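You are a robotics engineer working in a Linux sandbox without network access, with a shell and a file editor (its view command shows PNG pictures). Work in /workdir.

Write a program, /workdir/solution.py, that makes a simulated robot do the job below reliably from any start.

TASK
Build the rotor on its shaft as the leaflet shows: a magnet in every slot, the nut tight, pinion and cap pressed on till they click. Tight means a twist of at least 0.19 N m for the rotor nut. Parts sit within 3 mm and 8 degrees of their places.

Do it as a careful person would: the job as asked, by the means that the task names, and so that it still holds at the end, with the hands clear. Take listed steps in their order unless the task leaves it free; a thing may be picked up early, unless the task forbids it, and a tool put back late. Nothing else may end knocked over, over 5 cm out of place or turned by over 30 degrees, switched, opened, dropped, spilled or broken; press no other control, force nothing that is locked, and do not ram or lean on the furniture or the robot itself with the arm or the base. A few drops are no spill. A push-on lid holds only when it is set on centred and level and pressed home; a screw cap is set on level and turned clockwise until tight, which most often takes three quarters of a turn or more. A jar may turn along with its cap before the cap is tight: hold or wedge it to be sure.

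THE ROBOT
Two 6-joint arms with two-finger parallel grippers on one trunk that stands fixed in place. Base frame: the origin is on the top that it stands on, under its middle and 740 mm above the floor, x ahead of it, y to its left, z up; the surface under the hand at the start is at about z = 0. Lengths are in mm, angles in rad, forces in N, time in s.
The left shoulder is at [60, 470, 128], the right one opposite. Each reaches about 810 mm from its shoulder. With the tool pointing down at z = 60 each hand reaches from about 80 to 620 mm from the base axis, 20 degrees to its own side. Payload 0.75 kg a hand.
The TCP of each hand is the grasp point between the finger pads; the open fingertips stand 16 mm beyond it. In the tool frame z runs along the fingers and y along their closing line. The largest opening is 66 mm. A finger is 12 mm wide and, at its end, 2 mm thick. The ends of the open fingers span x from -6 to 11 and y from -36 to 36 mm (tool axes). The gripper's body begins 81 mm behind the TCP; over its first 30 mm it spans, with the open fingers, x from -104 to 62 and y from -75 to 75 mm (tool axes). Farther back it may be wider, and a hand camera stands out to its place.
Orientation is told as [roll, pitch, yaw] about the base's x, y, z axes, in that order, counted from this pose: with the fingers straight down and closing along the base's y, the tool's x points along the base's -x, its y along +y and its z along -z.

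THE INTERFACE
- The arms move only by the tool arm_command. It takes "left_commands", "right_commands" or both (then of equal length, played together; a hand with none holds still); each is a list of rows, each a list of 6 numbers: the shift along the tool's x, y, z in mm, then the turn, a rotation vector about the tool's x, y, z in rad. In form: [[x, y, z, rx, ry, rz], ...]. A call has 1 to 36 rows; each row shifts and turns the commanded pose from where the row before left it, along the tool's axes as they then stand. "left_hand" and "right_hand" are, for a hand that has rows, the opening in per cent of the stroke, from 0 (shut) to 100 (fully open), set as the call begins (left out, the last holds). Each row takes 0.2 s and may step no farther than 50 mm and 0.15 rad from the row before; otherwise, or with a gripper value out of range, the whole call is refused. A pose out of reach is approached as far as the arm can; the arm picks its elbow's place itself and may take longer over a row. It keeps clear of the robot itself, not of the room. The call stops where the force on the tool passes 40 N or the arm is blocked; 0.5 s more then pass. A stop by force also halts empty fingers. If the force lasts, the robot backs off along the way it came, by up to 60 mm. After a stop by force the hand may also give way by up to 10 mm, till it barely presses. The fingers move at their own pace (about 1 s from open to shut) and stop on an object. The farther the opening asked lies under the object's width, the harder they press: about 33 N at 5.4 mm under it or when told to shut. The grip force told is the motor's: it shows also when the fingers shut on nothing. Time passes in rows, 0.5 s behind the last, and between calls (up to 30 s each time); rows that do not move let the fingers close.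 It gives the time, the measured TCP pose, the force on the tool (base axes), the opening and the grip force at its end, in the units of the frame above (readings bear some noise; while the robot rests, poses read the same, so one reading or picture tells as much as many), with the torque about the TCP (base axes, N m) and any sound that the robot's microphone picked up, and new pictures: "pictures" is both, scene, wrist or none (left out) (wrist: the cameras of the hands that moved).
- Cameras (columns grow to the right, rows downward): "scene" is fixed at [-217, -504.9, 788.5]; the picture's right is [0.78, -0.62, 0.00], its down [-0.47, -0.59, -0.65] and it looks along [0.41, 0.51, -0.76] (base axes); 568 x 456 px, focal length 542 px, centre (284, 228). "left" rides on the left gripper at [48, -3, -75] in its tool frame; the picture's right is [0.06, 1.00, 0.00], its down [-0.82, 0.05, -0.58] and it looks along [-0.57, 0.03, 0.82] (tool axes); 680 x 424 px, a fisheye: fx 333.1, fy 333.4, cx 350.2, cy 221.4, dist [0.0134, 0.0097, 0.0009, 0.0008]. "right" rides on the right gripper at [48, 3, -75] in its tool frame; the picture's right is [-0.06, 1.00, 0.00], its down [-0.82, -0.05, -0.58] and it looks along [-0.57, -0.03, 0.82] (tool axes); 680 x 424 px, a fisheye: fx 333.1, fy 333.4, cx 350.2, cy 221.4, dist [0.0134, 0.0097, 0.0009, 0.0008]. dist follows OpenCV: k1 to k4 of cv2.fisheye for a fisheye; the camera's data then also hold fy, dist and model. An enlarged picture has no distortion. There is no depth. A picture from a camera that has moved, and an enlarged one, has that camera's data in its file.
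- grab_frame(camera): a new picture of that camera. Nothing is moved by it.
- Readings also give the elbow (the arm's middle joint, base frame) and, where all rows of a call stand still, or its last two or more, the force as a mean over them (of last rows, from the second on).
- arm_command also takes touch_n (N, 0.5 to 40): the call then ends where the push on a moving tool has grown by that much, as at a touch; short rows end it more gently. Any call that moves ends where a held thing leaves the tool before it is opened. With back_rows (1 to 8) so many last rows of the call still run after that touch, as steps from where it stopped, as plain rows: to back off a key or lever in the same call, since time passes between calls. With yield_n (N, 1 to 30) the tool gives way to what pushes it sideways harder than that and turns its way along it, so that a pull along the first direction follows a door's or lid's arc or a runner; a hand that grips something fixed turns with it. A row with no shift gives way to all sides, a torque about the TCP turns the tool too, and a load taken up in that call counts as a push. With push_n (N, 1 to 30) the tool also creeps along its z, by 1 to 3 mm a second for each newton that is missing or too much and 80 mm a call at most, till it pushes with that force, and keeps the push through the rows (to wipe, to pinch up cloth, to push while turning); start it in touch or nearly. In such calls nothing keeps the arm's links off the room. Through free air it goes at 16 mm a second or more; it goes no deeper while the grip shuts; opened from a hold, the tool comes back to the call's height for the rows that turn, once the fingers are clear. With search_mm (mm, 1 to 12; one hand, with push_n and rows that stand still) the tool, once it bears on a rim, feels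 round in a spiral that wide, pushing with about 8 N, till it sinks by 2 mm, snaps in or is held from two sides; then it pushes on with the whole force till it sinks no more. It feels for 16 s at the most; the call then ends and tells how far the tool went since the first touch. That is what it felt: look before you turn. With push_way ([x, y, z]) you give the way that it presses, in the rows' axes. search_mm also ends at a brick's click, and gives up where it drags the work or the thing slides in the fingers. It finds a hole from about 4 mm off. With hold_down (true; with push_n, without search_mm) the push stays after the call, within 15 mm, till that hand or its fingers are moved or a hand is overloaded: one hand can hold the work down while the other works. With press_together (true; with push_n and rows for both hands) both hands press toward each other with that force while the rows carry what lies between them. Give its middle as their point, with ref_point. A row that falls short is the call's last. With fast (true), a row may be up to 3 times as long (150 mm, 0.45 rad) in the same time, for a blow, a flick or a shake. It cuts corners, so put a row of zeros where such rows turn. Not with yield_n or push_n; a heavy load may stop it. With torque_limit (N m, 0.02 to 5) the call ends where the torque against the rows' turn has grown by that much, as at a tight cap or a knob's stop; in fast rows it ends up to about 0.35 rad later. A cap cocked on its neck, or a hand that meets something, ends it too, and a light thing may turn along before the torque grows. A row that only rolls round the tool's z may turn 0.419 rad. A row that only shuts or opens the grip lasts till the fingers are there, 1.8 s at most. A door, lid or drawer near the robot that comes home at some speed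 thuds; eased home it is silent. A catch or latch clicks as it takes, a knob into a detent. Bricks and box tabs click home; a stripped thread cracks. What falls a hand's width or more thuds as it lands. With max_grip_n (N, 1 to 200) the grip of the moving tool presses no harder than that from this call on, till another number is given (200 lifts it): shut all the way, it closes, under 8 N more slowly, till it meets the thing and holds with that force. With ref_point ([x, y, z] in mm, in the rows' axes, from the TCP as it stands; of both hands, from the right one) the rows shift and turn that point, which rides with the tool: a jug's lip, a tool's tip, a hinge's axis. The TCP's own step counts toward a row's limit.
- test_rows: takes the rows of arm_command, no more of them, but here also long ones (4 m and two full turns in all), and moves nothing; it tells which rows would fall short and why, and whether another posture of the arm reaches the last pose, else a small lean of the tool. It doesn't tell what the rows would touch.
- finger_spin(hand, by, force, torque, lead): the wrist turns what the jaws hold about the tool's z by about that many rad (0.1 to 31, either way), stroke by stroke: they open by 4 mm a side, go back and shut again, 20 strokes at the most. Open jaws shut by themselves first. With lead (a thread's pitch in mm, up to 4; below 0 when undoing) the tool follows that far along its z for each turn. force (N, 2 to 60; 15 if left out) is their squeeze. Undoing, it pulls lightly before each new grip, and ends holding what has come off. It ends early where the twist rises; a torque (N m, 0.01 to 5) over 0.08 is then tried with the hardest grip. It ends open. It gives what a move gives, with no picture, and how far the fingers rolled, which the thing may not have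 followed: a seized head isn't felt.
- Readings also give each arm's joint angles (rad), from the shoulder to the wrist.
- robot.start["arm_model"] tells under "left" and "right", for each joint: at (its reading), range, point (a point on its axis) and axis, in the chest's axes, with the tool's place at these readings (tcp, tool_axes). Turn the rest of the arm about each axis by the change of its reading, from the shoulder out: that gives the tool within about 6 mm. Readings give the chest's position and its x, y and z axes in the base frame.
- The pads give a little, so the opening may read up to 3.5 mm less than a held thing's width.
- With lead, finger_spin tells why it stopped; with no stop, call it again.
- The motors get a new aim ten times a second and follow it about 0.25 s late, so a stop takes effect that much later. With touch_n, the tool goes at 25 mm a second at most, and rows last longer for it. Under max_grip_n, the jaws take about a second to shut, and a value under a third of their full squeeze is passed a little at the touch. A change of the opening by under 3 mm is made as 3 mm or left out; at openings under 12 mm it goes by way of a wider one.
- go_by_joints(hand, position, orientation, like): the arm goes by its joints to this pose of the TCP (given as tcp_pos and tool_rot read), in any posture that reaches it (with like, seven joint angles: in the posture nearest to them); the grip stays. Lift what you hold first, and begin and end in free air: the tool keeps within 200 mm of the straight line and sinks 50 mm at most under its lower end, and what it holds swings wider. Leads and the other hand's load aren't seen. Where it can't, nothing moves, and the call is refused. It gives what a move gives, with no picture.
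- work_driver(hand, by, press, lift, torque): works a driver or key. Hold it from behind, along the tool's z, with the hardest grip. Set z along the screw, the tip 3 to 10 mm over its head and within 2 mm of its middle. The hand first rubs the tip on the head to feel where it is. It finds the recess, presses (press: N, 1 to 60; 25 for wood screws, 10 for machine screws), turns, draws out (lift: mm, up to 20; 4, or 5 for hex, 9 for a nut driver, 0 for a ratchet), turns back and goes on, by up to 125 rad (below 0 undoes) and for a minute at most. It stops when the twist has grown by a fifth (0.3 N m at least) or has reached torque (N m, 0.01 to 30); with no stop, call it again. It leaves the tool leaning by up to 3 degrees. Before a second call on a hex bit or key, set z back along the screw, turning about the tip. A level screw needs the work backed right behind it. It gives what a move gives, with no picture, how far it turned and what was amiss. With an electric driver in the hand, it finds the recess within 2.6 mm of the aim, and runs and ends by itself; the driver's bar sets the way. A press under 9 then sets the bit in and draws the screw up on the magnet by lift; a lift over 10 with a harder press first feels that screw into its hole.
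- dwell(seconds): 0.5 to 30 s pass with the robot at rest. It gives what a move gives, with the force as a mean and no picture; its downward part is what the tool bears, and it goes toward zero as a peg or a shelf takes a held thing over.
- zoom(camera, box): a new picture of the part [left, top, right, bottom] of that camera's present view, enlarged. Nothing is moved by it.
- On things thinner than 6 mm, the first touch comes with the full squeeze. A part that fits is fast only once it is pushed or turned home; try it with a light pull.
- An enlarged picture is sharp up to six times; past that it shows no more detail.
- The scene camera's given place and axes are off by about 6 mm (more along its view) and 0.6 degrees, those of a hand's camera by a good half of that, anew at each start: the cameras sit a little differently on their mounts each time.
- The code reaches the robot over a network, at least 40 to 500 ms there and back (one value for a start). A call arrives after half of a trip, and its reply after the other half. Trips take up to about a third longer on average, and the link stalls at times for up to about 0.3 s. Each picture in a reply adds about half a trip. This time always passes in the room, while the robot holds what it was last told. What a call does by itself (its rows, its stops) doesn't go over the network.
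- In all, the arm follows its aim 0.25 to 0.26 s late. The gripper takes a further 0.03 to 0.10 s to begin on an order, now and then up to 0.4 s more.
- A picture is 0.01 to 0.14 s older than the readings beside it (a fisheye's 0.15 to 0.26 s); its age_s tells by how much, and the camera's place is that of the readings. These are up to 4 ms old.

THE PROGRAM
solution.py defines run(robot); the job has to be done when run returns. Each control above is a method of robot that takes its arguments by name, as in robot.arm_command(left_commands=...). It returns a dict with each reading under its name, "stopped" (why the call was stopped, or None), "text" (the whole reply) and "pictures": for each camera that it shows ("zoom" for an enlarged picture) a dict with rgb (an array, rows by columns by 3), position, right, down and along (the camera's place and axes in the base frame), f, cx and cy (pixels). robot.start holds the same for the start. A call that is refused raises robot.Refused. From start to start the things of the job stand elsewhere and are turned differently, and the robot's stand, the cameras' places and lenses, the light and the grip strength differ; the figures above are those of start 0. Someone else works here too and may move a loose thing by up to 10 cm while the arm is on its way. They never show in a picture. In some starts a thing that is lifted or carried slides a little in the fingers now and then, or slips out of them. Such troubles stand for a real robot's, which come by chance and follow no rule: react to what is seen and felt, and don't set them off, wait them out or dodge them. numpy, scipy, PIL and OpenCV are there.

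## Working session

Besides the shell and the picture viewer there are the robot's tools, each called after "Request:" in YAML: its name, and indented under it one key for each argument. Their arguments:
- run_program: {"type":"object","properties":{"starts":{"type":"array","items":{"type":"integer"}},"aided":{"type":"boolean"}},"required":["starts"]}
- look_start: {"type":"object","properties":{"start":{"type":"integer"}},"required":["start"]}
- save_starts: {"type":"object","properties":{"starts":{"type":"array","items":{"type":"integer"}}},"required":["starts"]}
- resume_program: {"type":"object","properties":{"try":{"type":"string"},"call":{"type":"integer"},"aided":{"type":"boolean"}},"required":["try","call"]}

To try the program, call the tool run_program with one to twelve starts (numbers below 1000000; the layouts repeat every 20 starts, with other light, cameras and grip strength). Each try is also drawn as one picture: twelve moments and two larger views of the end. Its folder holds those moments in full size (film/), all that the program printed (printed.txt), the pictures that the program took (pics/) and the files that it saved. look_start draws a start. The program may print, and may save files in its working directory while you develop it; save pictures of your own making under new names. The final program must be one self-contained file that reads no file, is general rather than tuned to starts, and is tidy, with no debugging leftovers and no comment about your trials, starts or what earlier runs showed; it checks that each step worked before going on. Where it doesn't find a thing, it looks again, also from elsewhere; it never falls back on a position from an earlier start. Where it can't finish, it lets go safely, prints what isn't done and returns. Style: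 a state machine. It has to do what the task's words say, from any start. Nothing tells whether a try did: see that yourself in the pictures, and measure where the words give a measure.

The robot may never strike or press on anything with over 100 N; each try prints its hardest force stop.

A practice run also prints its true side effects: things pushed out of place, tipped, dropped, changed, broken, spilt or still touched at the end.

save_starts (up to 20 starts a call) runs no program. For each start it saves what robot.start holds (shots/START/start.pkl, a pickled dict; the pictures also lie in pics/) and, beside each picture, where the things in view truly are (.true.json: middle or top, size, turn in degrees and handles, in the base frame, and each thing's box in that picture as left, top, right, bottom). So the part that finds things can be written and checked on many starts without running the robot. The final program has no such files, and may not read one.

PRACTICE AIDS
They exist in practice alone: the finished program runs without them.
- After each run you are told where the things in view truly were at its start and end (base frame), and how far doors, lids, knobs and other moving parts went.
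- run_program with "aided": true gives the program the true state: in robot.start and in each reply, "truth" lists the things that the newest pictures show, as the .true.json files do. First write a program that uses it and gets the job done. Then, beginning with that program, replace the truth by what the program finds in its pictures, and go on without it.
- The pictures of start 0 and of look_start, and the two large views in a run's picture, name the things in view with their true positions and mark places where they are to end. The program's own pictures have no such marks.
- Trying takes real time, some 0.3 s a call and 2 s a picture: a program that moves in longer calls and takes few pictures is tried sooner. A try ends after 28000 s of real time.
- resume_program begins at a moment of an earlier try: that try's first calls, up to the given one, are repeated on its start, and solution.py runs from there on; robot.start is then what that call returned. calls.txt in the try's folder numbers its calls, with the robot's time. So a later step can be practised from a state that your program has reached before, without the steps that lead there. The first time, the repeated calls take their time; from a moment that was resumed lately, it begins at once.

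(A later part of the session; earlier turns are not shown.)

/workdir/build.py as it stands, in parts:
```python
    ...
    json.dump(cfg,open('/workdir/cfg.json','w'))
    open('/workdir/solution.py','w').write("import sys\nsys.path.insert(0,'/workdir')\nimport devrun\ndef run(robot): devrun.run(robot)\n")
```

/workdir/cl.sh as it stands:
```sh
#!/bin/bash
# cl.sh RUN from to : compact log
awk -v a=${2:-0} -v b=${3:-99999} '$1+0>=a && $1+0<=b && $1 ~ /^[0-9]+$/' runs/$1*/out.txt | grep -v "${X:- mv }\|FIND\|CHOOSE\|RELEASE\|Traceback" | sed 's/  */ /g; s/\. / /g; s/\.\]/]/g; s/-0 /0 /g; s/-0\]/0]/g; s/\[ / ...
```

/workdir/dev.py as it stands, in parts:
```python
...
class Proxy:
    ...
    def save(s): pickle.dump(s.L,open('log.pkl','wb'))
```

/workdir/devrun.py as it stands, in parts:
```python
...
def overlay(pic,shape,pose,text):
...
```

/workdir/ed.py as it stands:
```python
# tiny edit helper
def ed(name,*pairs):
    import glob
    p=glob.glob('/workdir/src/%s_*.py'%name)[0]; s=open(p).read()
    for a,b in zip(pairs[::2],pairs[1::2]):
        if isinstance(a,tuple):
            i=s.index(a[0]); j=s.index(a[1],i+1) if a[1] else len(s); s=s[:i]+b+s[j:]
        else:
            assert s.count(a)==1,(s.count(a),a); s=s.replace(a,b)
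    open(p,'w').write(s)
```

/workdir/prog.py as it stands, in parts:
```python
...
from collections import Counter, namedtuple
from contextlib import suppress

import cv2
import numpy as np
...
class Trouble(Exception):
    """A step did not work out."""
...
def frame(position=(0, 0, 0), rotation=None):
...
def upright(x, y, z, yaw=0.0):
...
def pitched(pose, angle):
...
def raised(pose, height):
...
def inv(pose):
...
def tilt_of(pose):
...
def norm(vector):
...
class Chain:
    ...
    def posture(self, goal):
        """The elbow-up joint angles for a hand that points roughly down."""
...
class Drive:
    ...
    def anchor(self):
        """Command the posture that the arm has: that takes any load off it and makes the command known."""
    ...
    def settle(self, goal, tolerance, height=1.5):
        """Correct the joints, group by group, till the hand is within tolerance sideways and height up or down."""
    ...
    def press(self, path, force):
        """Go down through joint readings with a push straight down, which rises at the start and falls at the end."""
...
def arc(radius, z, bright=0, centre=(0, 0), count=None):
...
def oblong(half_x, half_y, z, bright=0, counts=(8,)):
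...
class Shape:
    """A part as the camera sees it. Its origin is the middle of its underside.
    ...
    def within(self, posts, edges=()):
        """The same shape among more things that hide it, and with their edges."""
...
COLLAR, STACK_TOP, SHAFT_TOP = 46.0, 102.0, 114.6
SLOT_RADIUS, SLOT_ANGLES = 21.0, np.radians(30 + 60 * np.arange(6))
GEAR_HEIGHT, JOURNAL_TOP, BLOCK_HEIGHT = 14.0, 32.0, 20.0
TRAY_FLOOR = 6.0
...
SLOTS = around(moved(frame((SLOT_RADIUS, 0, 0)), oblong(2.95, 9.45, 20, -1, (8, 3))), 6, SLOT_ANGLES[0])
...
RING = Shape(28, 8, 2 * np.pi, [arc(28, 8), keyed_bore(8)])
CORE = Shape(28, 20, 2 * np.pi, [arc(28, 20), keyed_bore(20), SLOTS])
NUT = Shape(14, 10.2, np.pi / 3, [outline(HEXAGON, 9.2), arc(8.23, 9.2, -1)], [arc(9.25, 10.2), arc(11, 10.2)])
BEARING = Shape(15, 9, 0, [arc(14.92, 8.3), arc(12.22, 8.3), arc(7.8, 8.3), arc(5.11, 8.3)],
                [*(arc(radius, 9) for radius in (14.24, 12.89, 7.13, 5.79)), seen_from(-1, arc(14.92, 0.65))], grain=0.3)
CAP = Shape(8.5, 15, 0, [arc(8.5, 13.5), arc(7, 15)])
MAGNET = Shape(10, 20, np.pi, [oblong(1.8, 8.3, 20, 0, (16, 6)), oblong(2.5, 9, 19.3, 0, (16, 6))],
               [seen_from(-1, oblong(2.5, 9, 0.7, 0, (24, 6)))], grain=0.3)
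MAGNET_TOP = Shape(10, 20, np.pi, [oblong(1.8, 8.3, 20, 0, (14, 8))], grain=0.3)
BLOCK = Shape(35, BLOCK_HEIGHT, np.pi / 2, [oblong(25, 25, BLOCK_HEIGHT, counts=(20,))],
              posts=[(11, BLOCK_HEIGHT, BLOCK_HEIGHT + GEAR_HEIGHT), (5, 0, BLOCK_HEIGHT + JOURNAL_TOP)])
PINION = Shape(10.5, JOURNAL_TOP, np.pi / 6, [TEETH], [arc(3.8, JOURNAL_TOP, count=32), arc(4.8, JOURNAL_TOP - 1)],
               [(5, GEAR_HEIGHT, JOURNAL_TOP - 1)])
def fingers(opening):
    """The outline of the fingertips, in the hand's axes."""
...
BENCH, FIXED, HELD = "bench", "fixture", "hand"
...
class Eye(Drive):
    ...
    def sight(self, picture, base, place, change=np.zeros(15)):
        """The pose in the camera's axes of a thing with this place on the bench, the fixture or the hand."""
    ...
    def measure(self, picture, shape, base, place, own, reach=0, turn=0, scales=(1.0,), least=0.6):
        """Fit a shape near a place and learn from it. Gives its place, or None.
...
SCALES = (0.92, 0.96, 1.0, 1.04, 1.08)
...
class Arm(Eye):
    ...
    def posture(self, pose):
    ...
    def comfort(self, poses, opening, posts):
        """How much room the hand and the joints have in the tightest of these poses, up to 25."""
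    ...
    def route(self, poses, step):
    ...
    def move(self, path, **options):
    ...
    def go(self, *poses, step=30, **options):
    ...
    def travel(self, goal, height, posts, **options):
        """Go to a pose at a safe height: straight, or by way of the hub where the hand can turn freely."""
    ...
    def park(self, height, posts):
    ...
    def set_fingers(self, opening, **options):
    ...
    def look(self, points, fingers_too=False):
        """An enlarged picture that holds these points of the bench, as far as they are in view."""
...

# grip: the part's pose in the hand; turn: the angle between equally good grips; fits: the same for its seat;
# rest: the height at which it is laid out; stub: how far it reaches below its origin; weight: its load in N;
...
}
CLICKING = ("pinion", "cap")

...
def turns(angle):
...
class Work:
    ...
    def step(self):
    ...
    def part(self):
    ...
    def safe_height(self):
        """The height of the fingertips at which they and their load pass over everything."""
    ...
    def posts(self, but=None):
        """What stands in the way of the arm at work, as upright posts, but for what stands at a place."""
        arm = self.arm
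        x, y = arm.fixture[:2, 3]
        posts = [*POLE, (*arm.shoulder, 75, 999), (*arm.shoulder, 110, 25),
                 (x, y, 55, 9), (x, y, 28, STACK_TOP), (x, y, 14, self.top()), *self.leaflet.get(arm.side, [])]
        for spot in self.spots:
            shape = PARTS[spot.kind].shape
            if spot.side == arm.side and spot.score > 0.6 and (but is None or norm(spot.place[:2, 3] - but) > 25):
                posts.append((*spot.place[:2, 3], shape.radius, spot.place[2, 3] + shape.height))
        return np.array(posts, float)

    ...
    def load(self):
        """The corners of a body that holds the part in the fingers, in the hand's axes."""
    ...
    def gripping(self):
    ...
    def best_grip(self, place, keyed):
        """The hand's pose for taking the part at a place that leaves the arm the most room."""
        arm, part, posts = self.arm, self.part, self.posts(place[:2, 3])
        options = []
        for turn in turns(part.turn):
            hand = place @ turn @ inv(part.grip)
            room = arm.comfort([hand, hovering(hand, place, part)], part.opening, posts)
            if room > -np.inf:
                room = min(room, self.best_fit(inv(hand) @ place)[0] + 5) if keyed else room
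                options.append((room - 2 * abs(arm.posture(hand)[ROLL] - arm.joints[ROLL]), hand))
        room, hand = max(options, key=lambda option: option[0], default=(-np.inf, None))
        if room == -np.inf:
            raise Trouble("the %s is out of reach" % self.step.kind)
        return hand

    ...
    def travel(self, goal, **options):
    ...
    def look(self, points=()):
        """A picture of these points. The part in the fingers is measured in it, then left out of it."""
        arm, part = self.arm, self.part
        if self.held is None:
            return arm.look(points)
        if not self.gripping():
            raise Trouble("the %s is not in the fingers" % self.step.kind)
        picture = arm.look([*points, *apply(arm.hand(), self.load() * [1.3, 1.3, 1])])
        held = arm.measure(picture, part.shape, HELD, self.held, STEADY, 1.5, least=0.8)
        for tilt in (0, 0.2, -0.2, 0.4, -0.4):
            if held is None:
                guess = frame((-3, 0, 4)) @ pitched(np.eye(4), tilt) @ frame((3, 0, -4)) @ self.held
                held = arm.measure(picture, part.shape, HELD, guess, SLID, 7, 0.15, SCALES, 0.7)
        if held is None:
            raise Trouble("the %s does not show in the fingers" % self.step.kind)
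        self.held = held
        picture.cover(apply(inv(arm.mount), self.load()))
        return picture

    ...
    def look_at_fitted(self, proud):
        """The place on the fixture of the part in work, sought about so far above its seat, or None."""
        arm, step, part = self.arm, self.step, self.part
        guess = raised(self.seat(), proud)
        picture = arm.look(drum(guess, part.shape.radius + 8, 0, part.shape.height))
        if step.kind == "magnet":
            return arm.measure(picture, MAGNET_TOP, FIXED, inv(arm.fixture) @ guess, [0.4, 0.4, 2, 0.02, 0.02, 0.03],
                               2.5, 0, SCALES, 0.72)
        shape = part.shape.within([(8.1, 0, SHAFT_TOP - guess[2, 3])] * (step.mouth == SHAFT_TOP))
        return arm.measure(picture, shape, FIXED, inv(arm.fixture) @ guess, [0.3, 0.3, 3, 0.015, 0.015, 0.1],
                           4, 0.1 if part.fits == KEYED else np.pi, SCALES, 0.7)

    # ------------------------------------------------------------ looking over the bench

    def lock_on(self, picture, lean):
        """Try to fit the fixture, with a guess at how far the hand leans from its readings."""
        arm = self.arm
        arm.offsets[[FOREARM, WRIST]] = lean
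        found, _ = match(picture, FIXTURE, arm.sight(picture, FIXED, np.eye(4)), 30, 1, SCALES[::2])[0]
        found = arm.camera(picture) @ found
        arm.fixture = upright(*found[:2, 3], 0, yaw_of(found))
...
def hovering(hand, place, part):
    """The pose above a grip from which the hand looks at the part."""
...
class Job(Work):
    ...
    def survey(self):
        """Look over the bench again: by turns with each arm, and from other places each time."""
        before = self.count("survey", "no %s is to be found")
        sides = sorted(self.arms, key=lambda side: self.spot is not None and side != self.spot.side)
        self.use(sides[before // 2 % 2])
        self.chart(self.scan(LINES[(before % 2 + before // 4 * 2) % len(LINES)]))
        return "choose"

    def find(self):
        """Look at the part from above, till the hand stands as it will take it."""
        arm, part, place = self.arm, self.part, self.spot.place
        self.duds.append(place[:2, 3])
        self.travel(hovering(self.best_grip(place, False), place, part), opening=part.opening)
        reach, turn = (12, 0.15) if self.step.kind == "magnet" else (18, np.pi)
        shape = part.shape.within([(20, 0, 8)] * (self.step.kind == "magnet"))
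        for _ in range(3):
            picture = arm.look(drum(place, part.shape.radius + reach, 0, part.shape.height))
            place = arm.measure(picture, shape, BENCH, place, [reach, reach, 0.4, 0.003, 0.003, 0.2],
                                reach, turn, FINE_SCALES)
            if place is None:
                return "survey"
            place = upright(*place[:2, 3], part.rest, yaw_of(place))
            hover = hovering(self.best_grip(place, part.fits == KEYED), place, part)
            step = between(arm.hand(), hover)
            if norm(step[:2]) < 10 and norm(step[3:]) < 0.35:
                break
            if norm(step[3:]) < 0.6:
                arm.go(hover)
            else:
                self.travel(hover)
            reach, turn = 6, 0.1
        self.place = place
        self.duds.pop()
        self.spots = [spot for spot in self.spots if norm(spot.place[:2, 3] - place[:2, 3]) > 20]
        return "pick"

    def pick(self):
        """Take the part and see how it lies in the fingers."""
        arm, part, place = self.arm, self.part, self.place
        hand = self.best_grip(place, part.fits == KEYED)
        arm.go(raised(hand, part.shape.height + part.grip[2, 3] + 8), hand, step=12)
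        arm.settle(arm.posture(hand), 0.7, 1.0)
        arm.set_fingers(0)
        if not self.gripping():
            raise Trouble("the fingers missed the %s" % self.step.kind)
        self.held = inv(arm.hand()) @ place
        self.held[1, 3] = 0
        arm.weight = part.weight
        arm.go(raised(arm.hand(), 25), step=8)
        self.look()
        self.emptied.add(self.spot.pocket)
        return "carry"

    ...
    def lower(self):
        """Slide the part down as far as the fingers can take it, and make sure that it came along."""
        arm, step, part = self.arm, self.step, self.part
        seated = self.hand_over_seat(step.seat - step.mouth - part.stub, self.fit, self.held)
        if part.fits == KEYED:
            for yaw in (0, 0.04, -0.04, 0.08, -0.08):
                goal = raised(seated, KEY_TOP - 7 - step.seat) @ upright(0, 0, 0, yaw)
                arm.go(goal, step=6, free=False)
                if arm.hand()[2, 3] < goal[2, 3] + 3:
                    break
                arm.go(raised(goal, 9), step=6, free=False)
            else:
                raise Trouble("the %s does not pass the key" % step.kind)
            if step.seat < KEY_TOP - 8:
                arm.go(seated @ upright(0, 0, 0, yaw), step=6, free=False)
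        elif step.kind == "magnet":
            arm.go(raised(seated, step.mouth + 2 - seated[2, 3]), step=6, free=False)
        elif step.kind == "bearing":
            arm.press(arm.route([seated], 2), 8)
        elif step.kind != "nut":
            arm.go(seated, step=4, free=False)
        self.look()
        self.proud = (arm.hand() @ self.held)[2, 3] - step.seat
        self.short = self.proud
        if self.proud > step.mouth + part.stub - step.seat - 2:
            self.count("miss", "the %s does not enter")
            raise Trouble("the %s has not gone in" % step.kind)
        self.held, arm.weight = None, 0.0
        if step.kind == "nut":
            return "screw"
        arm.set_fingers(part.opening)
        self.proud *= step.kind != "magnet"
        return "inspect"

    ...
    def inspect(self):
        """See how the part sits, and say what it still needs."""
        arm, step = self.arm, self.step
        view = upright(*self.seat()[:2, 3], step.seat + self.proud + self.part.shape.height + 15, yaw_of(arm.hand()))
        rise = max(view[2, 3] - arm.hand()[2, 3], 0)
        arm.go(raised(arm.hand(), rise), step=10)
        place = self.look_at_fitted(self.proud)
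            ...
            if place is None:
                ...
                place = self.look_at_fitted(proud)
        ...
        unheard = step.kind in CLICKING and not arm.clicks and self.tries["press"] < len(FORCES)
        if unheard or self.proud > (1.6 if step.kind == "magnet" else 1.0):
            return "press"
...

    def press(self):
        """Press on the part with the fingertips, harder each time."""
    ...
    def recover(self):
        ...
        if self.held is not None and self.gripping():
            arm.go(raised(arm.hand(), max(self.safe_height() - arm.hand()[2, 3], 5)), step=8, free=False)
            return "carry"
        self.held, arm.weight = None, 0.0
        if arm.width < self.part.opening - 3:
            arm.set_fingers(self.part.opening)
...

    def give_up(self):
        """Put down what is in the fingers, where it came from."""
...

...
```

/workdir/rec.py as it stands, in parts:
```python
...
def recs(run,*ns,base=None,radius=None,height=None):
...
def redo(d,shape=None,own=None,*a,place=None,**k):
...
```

```bash
cd /workdir && python3 - <<'E'
import json,glob,numpy as np
for s in range(20):
    T={}
    for f in glob.glob('shots/%d/pics/*.true.json'%s):
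        d=json.load(open(f)); d=d if isinstance(d,list) else d.get('things',d)
        for t in d:
            m=t.get('middle') or t.get('top'); T[(t['name'],round(m[0]),round(m[1]))]=t
    if s==0: print(list(T.values())[0])
    out=[]
    for (n,x,y),t in T.items():
        sh=np.array([60,-470 if y<0 else 470]); d=np.array([x,y])-sh; r=np.linalg.norm(d)
        yaw=[v for k,v in t.items() if 'turn' in k][0]
        roll=(np.radians(yaw)-np.arctan2(d[1],d[0])+np.pi/2)%np.pi-np.pi/2
        out.append((round(r),n.split()[-1],x,y,round(roll,2),round(np.hypot(x,y))))
    out.sort(); print(s,len(out),out[:2],'far',out[-1][:4],'pole',min(o[5] for o in out))
E
```

```text
Traceback (most recent call last):
  File "<stdin>", line 7, in <module>
TypeError: 'NoneType' object is not subscriptable
```

```bash
cd /workdir && python3 - <<'E'
from rec import *
for d in recs('031_start32',258,255,256,257,259,243,249):
    f=redo(d); e=d['e']
    pl=inv(e.sight(d['p'],d['base'],np.eye(4)))@f.pose
    print(d['f'][-12:],'q%.2f s%.0f'%(f.quality,f.surprise),'guess',d['place'][:3,3],'fit',pl[:3,3],'tilt %.3f'%tilt_of(pl))
print()
ims=[]
for run in ('031_start31','031_start32','031_start33'):
  for d in recs(run,base='fixture',radius=10):
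    f=redo(d); r=f.result
    if r is None: print(d['f'][-12:],'none'); continue
    z=(r[2,3]-54+10)%20-10
    if abs(z)>1: print(run,d['f'][-12:],'q%.2f v%.2f s%.0f'%(f.quality,f.seen,f.surprise),'z%.1f'%z,'dr %.2f'%(np.hypot(*r[:2,3])-21),'move',f.move[:3]); ims.append(cv2.resize(overlay(d['p'],d['shape'],f.pose,'%s z%.1f'%(d['f'][-7:-4],z)),(450,450),interpolation=cv2.INTER_AREA))
save(ims[:8],'/tmp/a.png',4)
E
```

```text
0650_243.pkl q0.49 s10 guess [-3.8   0.04 -1.07] fit [-2.57  0.06  6.11] tilt 0.341
0654_249.pkl q0.95 s10 guess [-3.8   0.04 -1.07] fit [-3.02 -0.03  6.63] tilt 0.305
0670_255.pkl q0.23 s8 guess [  0.    0.  128.3] fit [ -0.83   0.51 132.23] tilt 0.021
0672_256.pkl q0.36 s15 guess [  0.    0.  128.3] fit [ -1.98   2.55 132.35] tilt 0.031
0674_257.pkl q0.30 s6 guess [  0.    0.  128.3] fit [ -1.3    1.93 133.41] tilt 0.008
0676_258.pkl q0.92 s84 guess [  0.     0.   137.45] fit [  0.6    0.47 141.62] tilt 0.140
0678_259.pkl q0.44 s6 guess [  0.    0.  146.6] fit [ -0.19   0.06 142.59] tilt 0.036

031_start31 0180_078.pkl q0.98 v1.00 s12 z2.7 dr 0.53 move [ 1.19 -0.28 -1.81]
031_start31 0190_079.pkl q0.82 v0.64 s1 z-1.3 dr -0.07 move [-0.11  0.07  0.42]
031_start31 0294_126.pkl q1.00 v1.00 s20 z5.1 dr 0.53 move [ 1.89 -0.1  -0.57]
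031_start31 0326_136.pkl q1.00 v1.00 s10 z3.3 dr 0.37 move [ 1.5  -0.95 -1.08]
031_start31 0334_137.pkl q1.00 v0.61 s3 z2.5 dr 0.16 move [ 0.36 -0.16 -0.67]
031_start31 0341_138.pkl q1.00 v0.75 s2 z2.4 dr 0.08 move [ 0.1   0.09 -0.6 ]
031_start31 0348_139.pkl q1.00 v0.77 s1 z1.8 dr 0.12 move [ 0.15 -0.08 -0.38]
031_start31 0355_140.pkl q1.00 v0.80 s1 z1.6 dr 0.03 move [ 0.05 -0.05 -0.31]
031_start31 0363_141.pkl q1.00 v0.77 s1 z1.5 dr 0.01 move [ 0.03 -0.04 -0.28]
031_start31 0383_151.pkl q1.00 v1.00 s5 z1.8 dr 0.37 move [ 0.78 -0.13 -1.06]
031_start32 0256_108.pkl q0.91 v1.00 s5 z2.4 dr 0.24 move [ 0.78  0.06 -1.05]
031_start32 0266_109.pkl q0.76 v0.66 s10 z-1.1 dr 0.22 move [ 0.09  0.73 -0.27]
031_start32 0433_177.pkl q0.95 v1.00 s7 z2.3 dr 0.51 move [ 1.07 -0.19 -1.07]
031_start32 0446_178.pkl q0.97 v0.66 s2 z1.8 dr 0.25 move [ 0.37  0.06 -0.67]
031_start32 0454_179.pkl q0.97 v0.73 s10 z3.1 dr 0.47 move [ 0.42  0.48 -1.07]
031_start32 0461_180.pkl q0.91 v0.77 s1 z1.3 dr 0.03 move [ 0.03 -0.13 -0.22]
```

View /tmp/a.png

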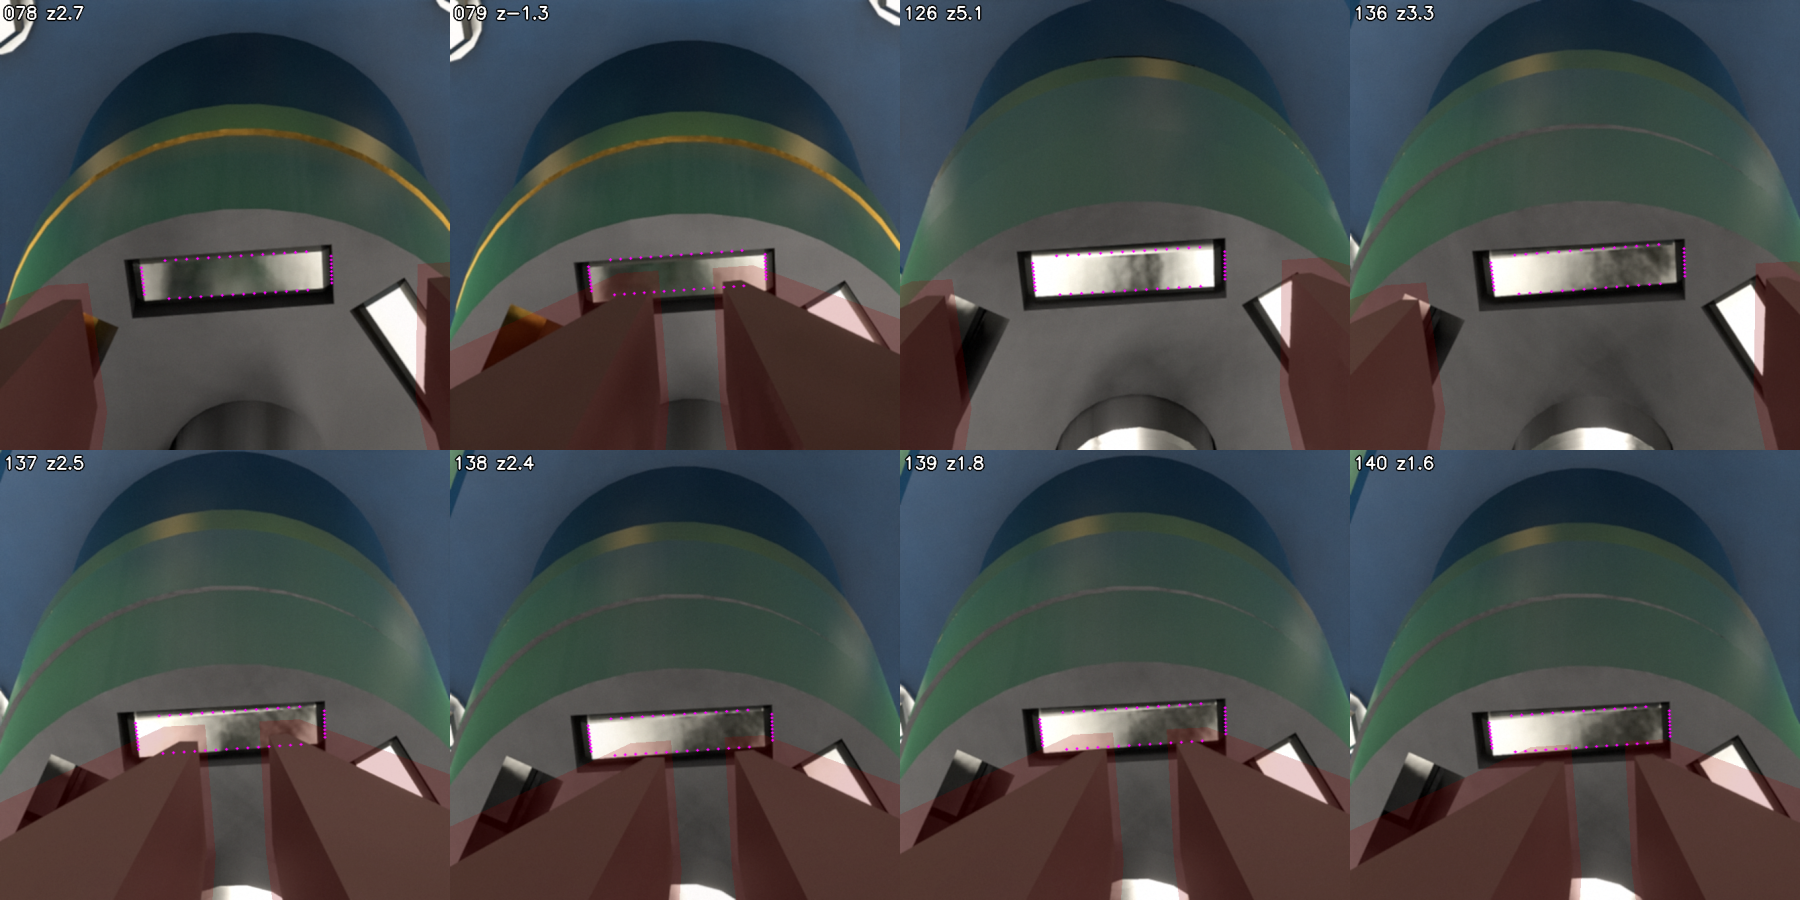

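```bash
cd /workdir && f=$(ls shots/0/pics/*.true.json | head -1); head -c 900 $f
```

```text
{"time_s": 0.0, "things": [{"name": "brass end ring", "centre": [183.0, 150.0, 4.0], "size": [56.0, 56.0, 8.0], "yaw": -164.0, "tilt": 0, "foot_top_z": [0.0, 8.0], "box": [422, -44, 489, 20]}, {"name": "brass end ring", "centre": [61.0, 237.0, 4.0], "size": [56.0, 56.0, 8.0], "yaw": 163.0, "tilt": 0, "foot_top_z": [0.0, 8.0], "box": [501, -136, 583, -61]}, {"name": "slotted rotor core", "centre": [183.0, 59.0, 10.0], "size": [56.0, 56.0, 20.0], "yaw": 154.0, "tilt": 0, "foot_top_z": [0.0, 20.0], "box": [330, -55, 395, 6]}, {"name": "slotted rotor core", "centre": [212.0, 240.0, 10.0], "size": [56.0, 56.0, 20.0], "yaw": -141.0, "tilt": 0, "foot_top_z": [0.0, 20.0], "box": [499, -3, 569, 66]}, {"name": "rotor magnet", "centre": [44.0, -91.0, 16.0], "size": [5.0, 18.0, 20.0], "yaw": -92.0, "tilt": 0, "foot_top_z": [6.0, 26.0], "box": [195, -158, 222, -134]}, {"name": "rotor magnet", "centre
```

```bash
cd /workdir && python3 - <<'E'
from rec import *
import json
TOP=Shape(10,20,np.pi,[oblong(1.8,8.3,20,1,(14,8))],grain=0.3)
for run in ('031_start31','031_start32','031_start33'):
  A=[];B=[]
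  for d in recs(run,base='fixture',radius=10):
    f=redo(d,TOP); r=f.result
    z=np.nan if r is None else (r[2,3]-54+10)%20-10
    A.append('%.1f(%.2f)'%(z,f.quality))
    # core first
    e=d['e']; e.__dict__.update({k:v.copy() for k,v in d['state'].items()})
    pl=d['place']; seat=54 if pl[2,3]<70 else 74
    core=upright(0,0,seat,0); core=frame((*(pl[:2,3]-21*pl[:2,0]),seat),pl[:3,:3]) @upright(0,0,0,-SLOT_ANGLES[0])
    sh=Shape(28,20,0,[arc(28,20),SLOTS],[arc(8.3,20,-1)],[(9,0,SHAFT_TOP-seat)])
    FITS.clear(); c=e.measure(d['p'],sh,FIXED,core,[0.2,0.2,0.1,0.002,0.002,0.02],3); qc=FITS[0].quality; vc=FITS[0].seen
    FITS.clear(); r=e.measure(d['p'],TOP,FIXED,pl,d['own'],*d['a']); z=np.nan if r is None else (r[2,3]-54+10)%20-10
    B.append('%.1f(%.2f,%.2f)'%(z,qc,vc))
  print(*A); print(*B)
for s in range(20):
    T={}
    for f in glob.glob('shots/%d/pics/*.true.json'%s):
        for t in json.load(open(f))['things']:
            m=t['centre']; T[(t['name'],round(m[0]),round(m[1]))]=t
    out=[]
    for (n,x,y),t in T.items():
        sh=np.array([60,-470 if y<0 else 470]); d=np.array([x,y])-sh; r=np.linalg.norm(d)
        roll=(np.radians(t['yaw'])-np.arctan2(d[1],d[0])+np.pi/2)%np.pi-np.pi/2
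        out.append((round(r),n.split()[-1][:3],x,y,float(round(roll,1)),round(np.hypot(x,y))))
    out.sort(); print(s,len(out),out[0][:5],'far',out[-1][:4],'pole',min(o[5] for o in out))
E
```

```text
0.6(1.00) -0.1(1.00) 3.5(0.98) 3.0(0.93) 0.1(0.89) 0.9(0.96) 0.0(1.00) 0.1(1.00) 0.4(0.89) 3.3(0.73) nan(0.57) 2.5(1.00) 1.8(0.89) 1.8(0.94) 1.2(0.94) 1.0(0.97) 0.8(0.94) 2.1(1.00) 2.0(0.94) 0.5(1.00)
0.2(1.00,0.28) 0.1(1.00,0.29) 3.1(0.94,0.29) 3.0(0.96,0.27) 0.1(1.00,0.27) -0.6(1.00,0.19) 0.2(1.00,0.27) 0.2(1.00,0.26) 0.2(0.98,0.26) nan(0.98,0.27) nan(1.00,0.17) 2.8(0.98,0.27) -0.7(0.97,0.19) 1.9(0.93,0.23) 1.3(0.77,0.21) 1.6(0.71,0.24) 0.5(0.70,0.22) 0.1(0.98,0.28) 2.7(0.98,0.26) 0.3(1.00,0.27)
0.2(1.00) 0.3(0.98) 3.0(0.89) nan(0.66) -1.0(0.80) -0.1(1.00) 0.4(1.00) 0.1(1.00) 0.1(1.00) -0.2(0.80) 2.6(1.00) 2.1(1.00) 1.9(0.94) 1.2(0.82) 0.2(1.00) 0.2(1.00)
0.2(1.00,0.28) 0.2(0.96,0.29) 3.1(0.96,0.27) nan(0.98,0.28) -0.6(1.00,0.19) 0.0(0.98,0.27) 0.2(1.00,0.28) -0.1(0.96,0.27) -0.0(0.98,0.27) -0.2(0.96,0.27) 2.8(0.98,0.26) 1.4(0.97,0.18) 2.2(0.97,0.20) 1.1(0.68,0.20) -0.0(0.96,0.27) 0.2(1.00,0.27)
-0.2(0.98) 0.4(0.98) 0.2(1.00) 2.4(0.95) 2.3(0.98) 0.4(1.00) 0.1(1.00) 0.3(1.00) -0.2(1.00) -0.3(1.00) 2.2(0.98)
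0.1(1.00,0.27) 0.1(0.98,0.27) -0.0(0.91,0.27) 2.5(0.91,0.27) 0.1(1.00,0.28) 0.2(1.00,0.28) 0.1(0.98,0.27) 0.1(0.98,0.26) -0.1(0.98,0.25) -0.3(1.00,0.26) -0.2(1.00,0.26)
0 16 (200, 'mag', 38, -271, -0.1) far (429, 'cor', 183, 59) pole 101
1 16 (149, 'rin', 41, 322, 1.2) far (396, 'mag', 128, -80) pole 103
2 16 (174, 'rin', 83, 298, 0.7) far (390, 'mag', 182, -100) pole 127
3 16 (196, 'mag', 79, -275, 0.0) far (380, 'mag', 23, -92) pole 95
4 16 (205, 'rin', 61, 265, 1.3) far (431, 'mag', 178, -55) pole 122
5 16 (150, 'rin', 75, 321, 0.7) far (383, 'mag', 158, -100) pole 118
6 16 (159, 'rin', 63, 311, 0.9) far (409, 'cor', 103, 63) pole 100
7 16 (168, 'mag', 55, -302, 0.2) far (358, 'mag', 86, -113) pole 119
8 16 (173, 'rin', 49, 297, 1.5) far (393, 'mag', 124, -82) pole 103
9 16 (172, 'mag', 103, -303, -0.1) far (362, 'mag', 109, -111) pole 120
10 16 (150, 'rin', 69, 320, 0.4) far (377, 'mag', 101, -95) pole 106
11 16 (185, 'rin', 102, 290, 0.5) far (376, 'mag', 74, -94) pole 120
12 16 (164, 'mag', 86, -308, -0.3) far (356, 'mag', 109, -117) pole 160
13 16 (155, 'mag', 77, -316, 0.5) far (457, 'rin', 99, 15) pole 100
14 16 (150, 'mag', 60, -320, 0.3) far (405, 'cor', 201, 90) pole 142
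15 16 (173, 'rin', 145, 319, 0.1) far (386, 'cor', 75, 84) pole 113
16 16 (146, 'rin', 48, 324, -1.4) far (395, 'mag', 146, -84) pole 120
17 16 (178, 'rin', 54, 292, 0.9) far (396, 'cor', 84, 75) pole 100
18 16 (201, 'mag', 120, -278, 0.8) far (430, 'cor', 91, 41) pole 100
19 16 (240, 'rin', 91, 232, 0.7) far (435, 'mag', 187, -54) pole 116
```

```bash
cd /workdir && python3 - <<'E'
from rec import *
TOP=Shape(10,20,np.pi,[oblong(1.8,8.3,20,1,(14,8))],grain=0.3)
D=[d for run in ('031_start31','031_start32','031_start33') for d in recs(run,base='fixture',radius=10) if d['width']>20]
for name,shape in (('pol',TOP),('any',MAGNET_TOP)):
 for first in (0,1):
  for dz in (0,1.5,3,6,20):
    Q=[]
    for d in D:
        e=d['e']; e.__dict__.update({k:v.copy() for k,v in d['state'].items()})
        pl=d['place']; seat=54 if pl[2,3]<70 else 74
        core=frame((*(pl[:2,3]-21*pl[:2,0]),seat),pl[:3,:3]) @upright(0,0,0,-SLOT_ANGLES[0])
        sh=Shape(28,20,0,[arc(28,20),SLOTS],[arc(8.3,20,-1)],[(9,0,SHAFT_TOP-seat)])
        if first: c=e.measure(d['p'],sh,FIXED,core,[0.2,0.2,0.1,0.002,0.002,0.02],3)
        FITS.clear(); r=e.measure(d['p'],shape,FIXED,raised(pl,seat-pl[2,3]-dz),[0.3,0.3,0.2,0.01,0.01,0.03],1.0)
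        Q.append((FITS[0].quality,FITS[0].surprise))
    Q=np.array(Q); print(name,first,dz,'q',np.percentile(Q[:,0],[0,10,50,90,100]),'s',np.percentile(Q[:,1],[0,10,50,90,100]).round())
E
```

```text
pol 0 0 q [0.64 0.68 1.   1.   1.  ] s [0. 0. 1. 2. 3.]
pol 0 1.5 q [0.55 0.68 1.   1.   1.  ] s [1. 2. 2. 4. 5.]
pol 0 3 q [0.41 0.55 0.8  1.   1.  ] s [1. 3. 5. 7. 8.]
pol 0 6 q [0.   0.   0.5  0.56 0.8 ] s [ 0.  0.  3.  7. 13.]
pol 0 20 q [0. 0. 0. 0. 0.] s [0. 0. 0. 0. 0.]
pol 1 0 q [0.64 0.67 1.   1.   1.  ] s [0. 0. 1. 3. 4.]
pol 1 1.5 q [0.45 0.61 1.   1.   1.  ] s [1. 1. 3. 6. 8.]
pol 1 3 q [0.43 0.5  0.73 0.82 0.82] s [ 1.  2.  7. 11. 14.]
pol 1 6 q [0.   0.   0.2  0.51 0.55] s [ 0.  0.  5. 14. 18.]
pol 1 20 q [0. 0. 0. 0. 0.] s [0. 0. 0. 0. 0.]
any 0 0 q [0.75 0.9  1.   1.   1.  ] s [0. 0. 1. 2. 3.]
any 0 1.5 q [0.73 0.86 1.   1.   1.  ] s [1. 2. 2. 4. 5.]
any 0 3 q [0.39 0.55 0.93 1.   1.  ] s [1. 3. 5. 7. 8.]
any 0 6 q [0.14 0.36 0.52 0.61 0.77] s [2. 2. 4. 6. 9.]
any 0 20 q [0.   0.   0.18 0.25 0.27] s [0. 0. 1. 3. 4.]
any 1 0 q [0.8 0.9 1.  1.  1. ] s [0. 0. 1. 3. 4.]
any 1 1.5 q [0.66 0.83 1.   1.   1.  ] s [1. 1. 3. 6. 8.]
any 1 3 q [0.5  0.55 0.8  0.82 0.89] s [ 1.  2.  7. 12. 15.]
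any 1 6 q [0.3  0.42 0.55 0.6  0.7 ] s [ 3. 10. 13. 18. 22.]
any 1 20 q [0.   0.   0.16 0.2  0.25] s [ 0.  0.  4.  6. 10.]
```

```bash
cd /workdir && ./cl.sh 031_start31 565 590 | head -20; python3 - <<'E'
import pickle,numpy as np
L=pickle.load(open('runs/031_start31/log.pkl','rb'))
for n,name,k,r in L:
    if 567<=n<=572 and name in('arm_command','go_by_joints'): print(n,r['left_tcp_pos'],r['left_tool_rot'],r['left_width'],r['left_gripper_force'],r['left_wrist_force'],k.get('left_hand'))
E
grep -n "FIND 18\|CHOOSE 18" runs/031_start31/out.txt; ls runs/031_start31/m | grep "^05[6-8].*jpg"
```

```text
 565 1203.6 see 211 r fixture r10.5 q0.96 v0.95 s0 hand[0.1 0 0.1 0.1 -0.4 -0.1] own[0 0 -0.3 3.1 -2.7 12.6]
 565 1203.6 = check [0.03 0.02 -0.34 0 0 0.01]
 568 1215.0 see 212 l bench r15 q0.82 v1.00 s0 hand[0.6 0.4 0.4 3.1 -3.3 -0.5] own[-1.1 1.6 0 0.5 0.4 0 ]
 568 1215.0 PICK 18 bearing
 570 1220.7 TROUBLE the fingers missed the bearing
 570 1220.7 RECOVER 18 bearing
 572 1223.3 SURVEY 18 bearing
 582 1244.5 see 213 l bench r15 q0.83 v1.00 s0 hand[-0.3 0 -0.5 0.3 0.6 -0.7] own[1.1 0.6 0 0.1 0.2 0 ]
 582 1244.5 PICK 18 bearing
 587 1254.3 see 214 l hand r15 q0.95 v0.85 s3 hand[0 0 0 0 0 0] own[0.7 0 -0.2 -0.2 0.6 2.3]
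 587 1254.3 CARRY 18 bearing
 589 1260.2 see 215 l hand r15 q0.94 v0.84 s0 hand[0 0 0 0 0 0] own[0 0 -0.1 -0.1 0.2 1.3]
 589 1260.2 see 216 l fixture r59 q0.90 v0.64 s0 hand[0.1 -0.6 0 -1.6 -2.7 0.4] own[0 0 0 0 0 0]
 589 1260.2 ENTER 18 bearing
567 [307.0, 260.5, 81.7] [-0.033, -0.278, -1.281] 44.4 0.2 [-1.1, 0.8, -2.1] 66.66666666666666
569 [306.8, 262.1, 20.7] [-0.035, -0.268, -1.272] 44.4 0.1 [0.4, -0.5, -1.6] None
570 [306.8, 262.1, 20.8] [-0.035, -0.268, -1.272] 0.0 15.8 [-1.8, 0.9, -2.1] 0.0
571 [306.8, 262.0, 20.9] [-0.035, -0.267, -1.272] 0.0 15.5 [-4.9, 3.2, -2.0] None
572 [306.8, 261.9, 21.1] [-0.035, -0.267, -1.272] 43.6 0.1 [-3.3, 2.7, -3.1] 66.66666666666666
457: 565 1203.6 CHOOSE 18 bearing
458: 566 1210.2 FIND 18 bearing
464: 580 1238.2 CHOOSE 18 bearing
465: 580 1238.2 FIND 18 bearing
0565_211.jpg
0568_212.jpg
0582_213.jpg
0587_214.jpg
0589_215.jpg
0589_216.jpg
```

```bash
cd /workdir && grep -h "r bench r10 " runs/031*/out.txt | grep -o "own\[[^]]*\]" | tr -d 'own[]' | awk '{printf "%.0f ", sqrt($1*$1+$2*$2)}'; echo; python3 - <<'E'
from ed import ed
ed('h',
('# grip: the part','CLICKING'),
'''# grip: the part's pose in the upright hand; leans: how the hand may be pitched from that; turn: the angle between
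# equally good grips; fits: the same for its seat; rest: the height at which it is laid out; stub: how far it reaches
# below its origin; weight: its load in N; push: the opening for pressing on it, and the height of the face pressed.
Part = namedtuple("Part", "shape width opening grip leans turn fits rest stub weight push")
FREE, KEYED = np.pi / 12, 2 * np.pi
PARTS = {
    "ring": Part(RING, 56, 66, upright(-3, 0, -1.5), [0], FREE, KEYED, 0, 0, 2.0, (30, 8)),
    "core": Part(CORE, 56, 66, upright(-3, 0, -6), [0], FREE, KEYED, 0, 0, 3.4, (26, 20)),
    "magnet": Part(MAGNET, 18, 28, upright(-2.5, 0, -13), [0, 0.25], np.pi, np.pi, TRAY_FLOOR, 0, 0, (6, 20)),
    "nut": Part(NUT, 24, 40, upright(0, 0, -2.7), [0], np.pi / 3, FREE, 0, 0, 0, None),
    "pinion": Part(PINION, 20.6, 36, upright(-3, 0, -3, np.pi / 12), [0], np.pi / 6, FREE, 20, 12, 0, (13.5, 14)),
    "bearing": Part(BEARING, 30, 44, upright(-3, 0, -2.5), [-0.25], FREE, FREE, 0, 0, 0, (20, 9)),
    "cap": Part(CAP, 17, 32, upright(-3, 0, -6), [0], FREE, FREE, 0, 0, 0, (0, 15)),
}
''',
'(*arm.shoulder, 75, 999)','(*arm.shoulder, 92, 999)',
'''        for turn in turns(part.turn):
            hand = place @ turn @ inv(part.grip)
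            room = arm.comfort([hand, hovering(hand, place, part)], part.opening, posts)
''','''        for turn, lean in product(turns(part.turn), part.leans):
            hand = pitched(place @ turn @ inv(part.grip), lean)
            room = arm.comfort([hand, hovering(hand, place, part)], part.opening, posts) - 30 * abs(lean)
''',
('        if step.kind == "magnet":\n            return arm.measure(picture, MAGNET_TOP','    # ------------------------------------------------------------ looking over'),
'''        place = inv(arm.fixture) @ guess
        if step.kind == "magnet":
            flush = arm.measure(picture, MAGNET_TOP, FIXED, raised(place, -proud), [0.3, 0.3, 0.2, 0.01, 0.01, 0.03],
                                1, least=0.74)
            return flush if flush is not None else arm.measure(
                picture, MAGNET_TOP, FIXED, place, [0.5, 0.5, 3, 0.04, 0.04, 0.03], 3.5, 0, SCALES, 0.8)
        shape = part.shape.within([(8.1, 0, SHAFT_TOP - guess[2, 3])] * (step.mouth == SHAFT_TOP))
        return arm.measure(picture, shape, FIXED, place, [0.4, 0.4, 3.5, 0.05, 0.05, 0.1],
                           5, 0.1 if part.fits == KEYED else np.pi, SCALES, 0.7)

''')
ed('a','from contextlib import suppress\n','from contextlib import suppress\nfrom itertools import product\n')
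ed('c',('BLOCK = Shape','PINION = Shape'),'',
'GEAR_HEIGHT, JOURNAL_TOP, BLOCK_HEIGHT = 14.0, 32.0, 20.0','GEAR_HEIGHT, JOURNAL_TOP = 14.0, 32.0')
ed('i',
'''        sides = sorted(self.arms,''','''        if before == 3:
            self.emptied.clear()
        sides = sorted(self.arms,''',
'''(12, 0.15) if self.step.kind == "magnet"''','''(9, 0.15) if self.step.kind == "magnet"''',
'''            if place is None:
                return "survey"
''','''            if place is None:
                return "choose" if self.tries["survey"] else "survey"
''',
'        self.duds.pop()\n','',
'''hand, step=12)
        arm.settle(arm.posture(hand), 0.7, 1.0)
''','''hand, step=12)
        if arm.hand()[2, 3] > hand[2, 3] + 5:
            raise Trouble("the fingers met something beside the %s" % self.step.kind)
        arm.settle(arm.posture(hand), 0.7, 1.0)
''',
'''and make sure that it came along."""''','''and let go of it."""''',
'''            arm.press(arm.route([seated], 2), 8)
''','''            arm.press(arm.route([raised(seated, step.mouth - 4 - step.seat)], 2), 8)
''',
('        self.look()\n        self.proud = (arm.hand() @ self.held)','        self.held, arm.weight = None, 0.0\n        if step.kind == "nut"'),
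'''        if not self.gripping():
            raise Trouble("the %s has left the fingers" % step.kind)
        self.proud = (arm.hand() @ self.held)[2, 3] - step.seat
        self.short = self.proud
''',
'self.proud > (1.6 if step.kind == "magnet" else 1.0)','self.proud > (2.0 if step.kind == "magnet" else 1.0)',
('    def give_up(self):','def run(robot)'),
'''    def put_back(self):
        """Set the part in the fingers down where it came from."""
        arm = self.arm
        hand = self.place @ inv(self.held)
        self.travel(raised(hand, 20))
        arm.settle(arm.posture(raised(hand, 20)), 0.5)
        arm.go(hand, step=4, free=False)
        self.held, arm.weight = None, 0.0
        arm.set_fingers(self.part.opening)
        self.emptied.discard(self.spot.pocket)
        self.spots.append(self.spot._replace(place=self.place))
        return "choose"

    def give_up(self):
        """Let go of what is in the fingers."""
        self.arm.anchor()
        if self.held is not None and self.gripping():
            self.put_back()
        self.arm.set_fingers(self.part.opening)
        return "finish"

    def finish(self):
        """Get the hand clear."""
        self.arm.park(self.safe_height(), self.posts())
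        self.arm.set_fingers(66)


''',
'''step=8, free=False)
            return "carry"
''','''step=8, free=False)
            self.at_seat = False
            return "carry" if self.tries["trouble"] % 3 else "put_back"
''')
E
python3 build.py resume=runs/031_start32/ck/0647* stop=choose,19
```

```text
1 1 1 0 1 1 1 2 1 1 1 0 2 2 2 2 1 1 1 2 1 2 0 2 3 3 3 3 4 4 4 3 1 5 2 3 3 3 4 2 2 2 3 
runs/031_start32/ck/0647_lower_18.pkl
```

Request:
resume_program:
  try: "031_start32"
  call: 647

```text
start 32: the program ran to its end; ended at 1277 s after 27 calls; force stops 0; side effects: none; picture: runs/033_start32/film.png
truly, at the start (base frame, mm): brass end ring middle [25.0, 187.0, 4.0], turned -143.0 degrees; brass end ring middle [117.0, 228.0, 4.0], turned -173.0 degrees; slotted rotor core middle [202.0, 158.0, 10.0], turned 162.0 degrees; slotted rotor core middle [259.0, 329.0, 10.0], turned -168.0 degrees; rotor magnet middle [109.0, -117.0, 16.0], turned -117.0 degrees; rotor magnet middle [93.0, -150.0, 16.0], turned -117.0 degrees; rotor magnet middle [76.0, -182.0, 16.0], turned -117.0 degrees; rotor magnet middle [60.0, -214.0, 16.0], turned -117.0 degrees; rotor magnet middle [43.0, -246.0, 16.0], turned -117.0 degrees; rotor magnet middle [27.0, -278.0, 16.0], turned -117.0 degrees; rotor magnet middle [168.0, -148.0, 16.0], turned -117.0 degrees; rotor magnet middle [151.0, -180.0, 16.0], turned -117.0 degrees; rotor magnet middle [135.0, -212.0, 16.0], turned -117.0 degrees; rotor magnet middle [119.0, -244.0, 16.0], turned -117.0 degrees; rotor magnet middle [102.0, -276.0, 16.0], turned -117.0 degrees; rotor magnet middle [86.0, -308.0, 16.0], turned -117.0 degrees
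truly, at the end (base frame, mm): brass end ring middle [200.0, 40.0, 98.0], turned 178.0 degrees; brass end ring middle [200.0, 40.0, 50.0], turned 178.0 degrees; slotted rotor core middle [200.0, 40.0, 84.0], turned -179.0 degrees; slotted rotor core middle [200.0, 40.0, 64.0], turned -179.0 degrees; rotor magnet middle [182.0, 50.0, 64.0], turned 150.0 degrees; rotor magnet middle [181.0, 50.0, 84.0], turned 151.0 degrees; rotor magnet middle [199.0, 61.0, 84.0], turned 90.0 degrees; rotor magnet middle [218.0, 50.0, 84.0], turned -149.0 degrees; rotor magnet middle [218.0, 29.0, 84.0], turned -29.0 degrees; pinion bearing middle [200.0, 40.0, 133.0], turned -92.0 degrees; rotor nut middle [200.0, 40.0, 107.0], turned 157.0 degrees; sun pinion middle [200.0, 40.0, 124.0], turned -119.0 degrees; retaining cap middle [254.0, -202.0, 8.0], turned -67.0 degrees; rotor shaft middle [200.0, 40.0, 63.0], turned 179.0 degrees; pinion block middle [246.0, -116.0, 10.0], turned -88.0 degrees; leaflet middle [474.0, -29.0, 133.0], turned -102.0 degrees
Not done (the ring is not on its seat): cap
```

```bash
cd /workdir; ls runs | tail -3; ./cl.sh 033 0 9999
```

```text
031_start33
032_start33
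033_start32
 647 0.0 LOWER 18 bearing
 650 1236.2 = short 14.878
 650 1236.2 INSPECT 18 bearing
 652 1238.2 see 001 l fixture r15 q0.96 v1.00 s1 hand[-0.1 0.4 0 0.5 0.3 0.6] own[0.2 0.2 0.1 0.4 -0.3 0 ]
 652 1238.2 = check [0.17 0.17 14.99 0 0 0 ]
 652 1238.2 PRESS 18 bearing
 662 1258.4 INSPECT 18 bearing
 664 1260.3 see 002 l fixture r15 q0.89 v0.83 s1 hand[0.1 0.5 -0.5 0.4 0.5 0.7] own[0.1 0 3.4 4.6 -1.5 0 ]
 664 1260.3 = check [0.05 -0.03 3.41 0.01 0 0 ]
 664 1260.3 PRESS 18 bearing
 672 1274.7 INSPECT 18 bearing
 674 1276.6 see 003 l fixture r15 q0.86 v0.83 s1 hand[0.2 0 0.1 0.1 -0.9 0 ] own[0.1 -0.2 0.5 1.2 -1.6 0 ]
 674 1276.6 = check [0.09 -0.24 0.54 0 0 0 ]
 674 1276.6 stop
```

```bash
cd /workdir
python3 build.py
```

```text
(no output)
```

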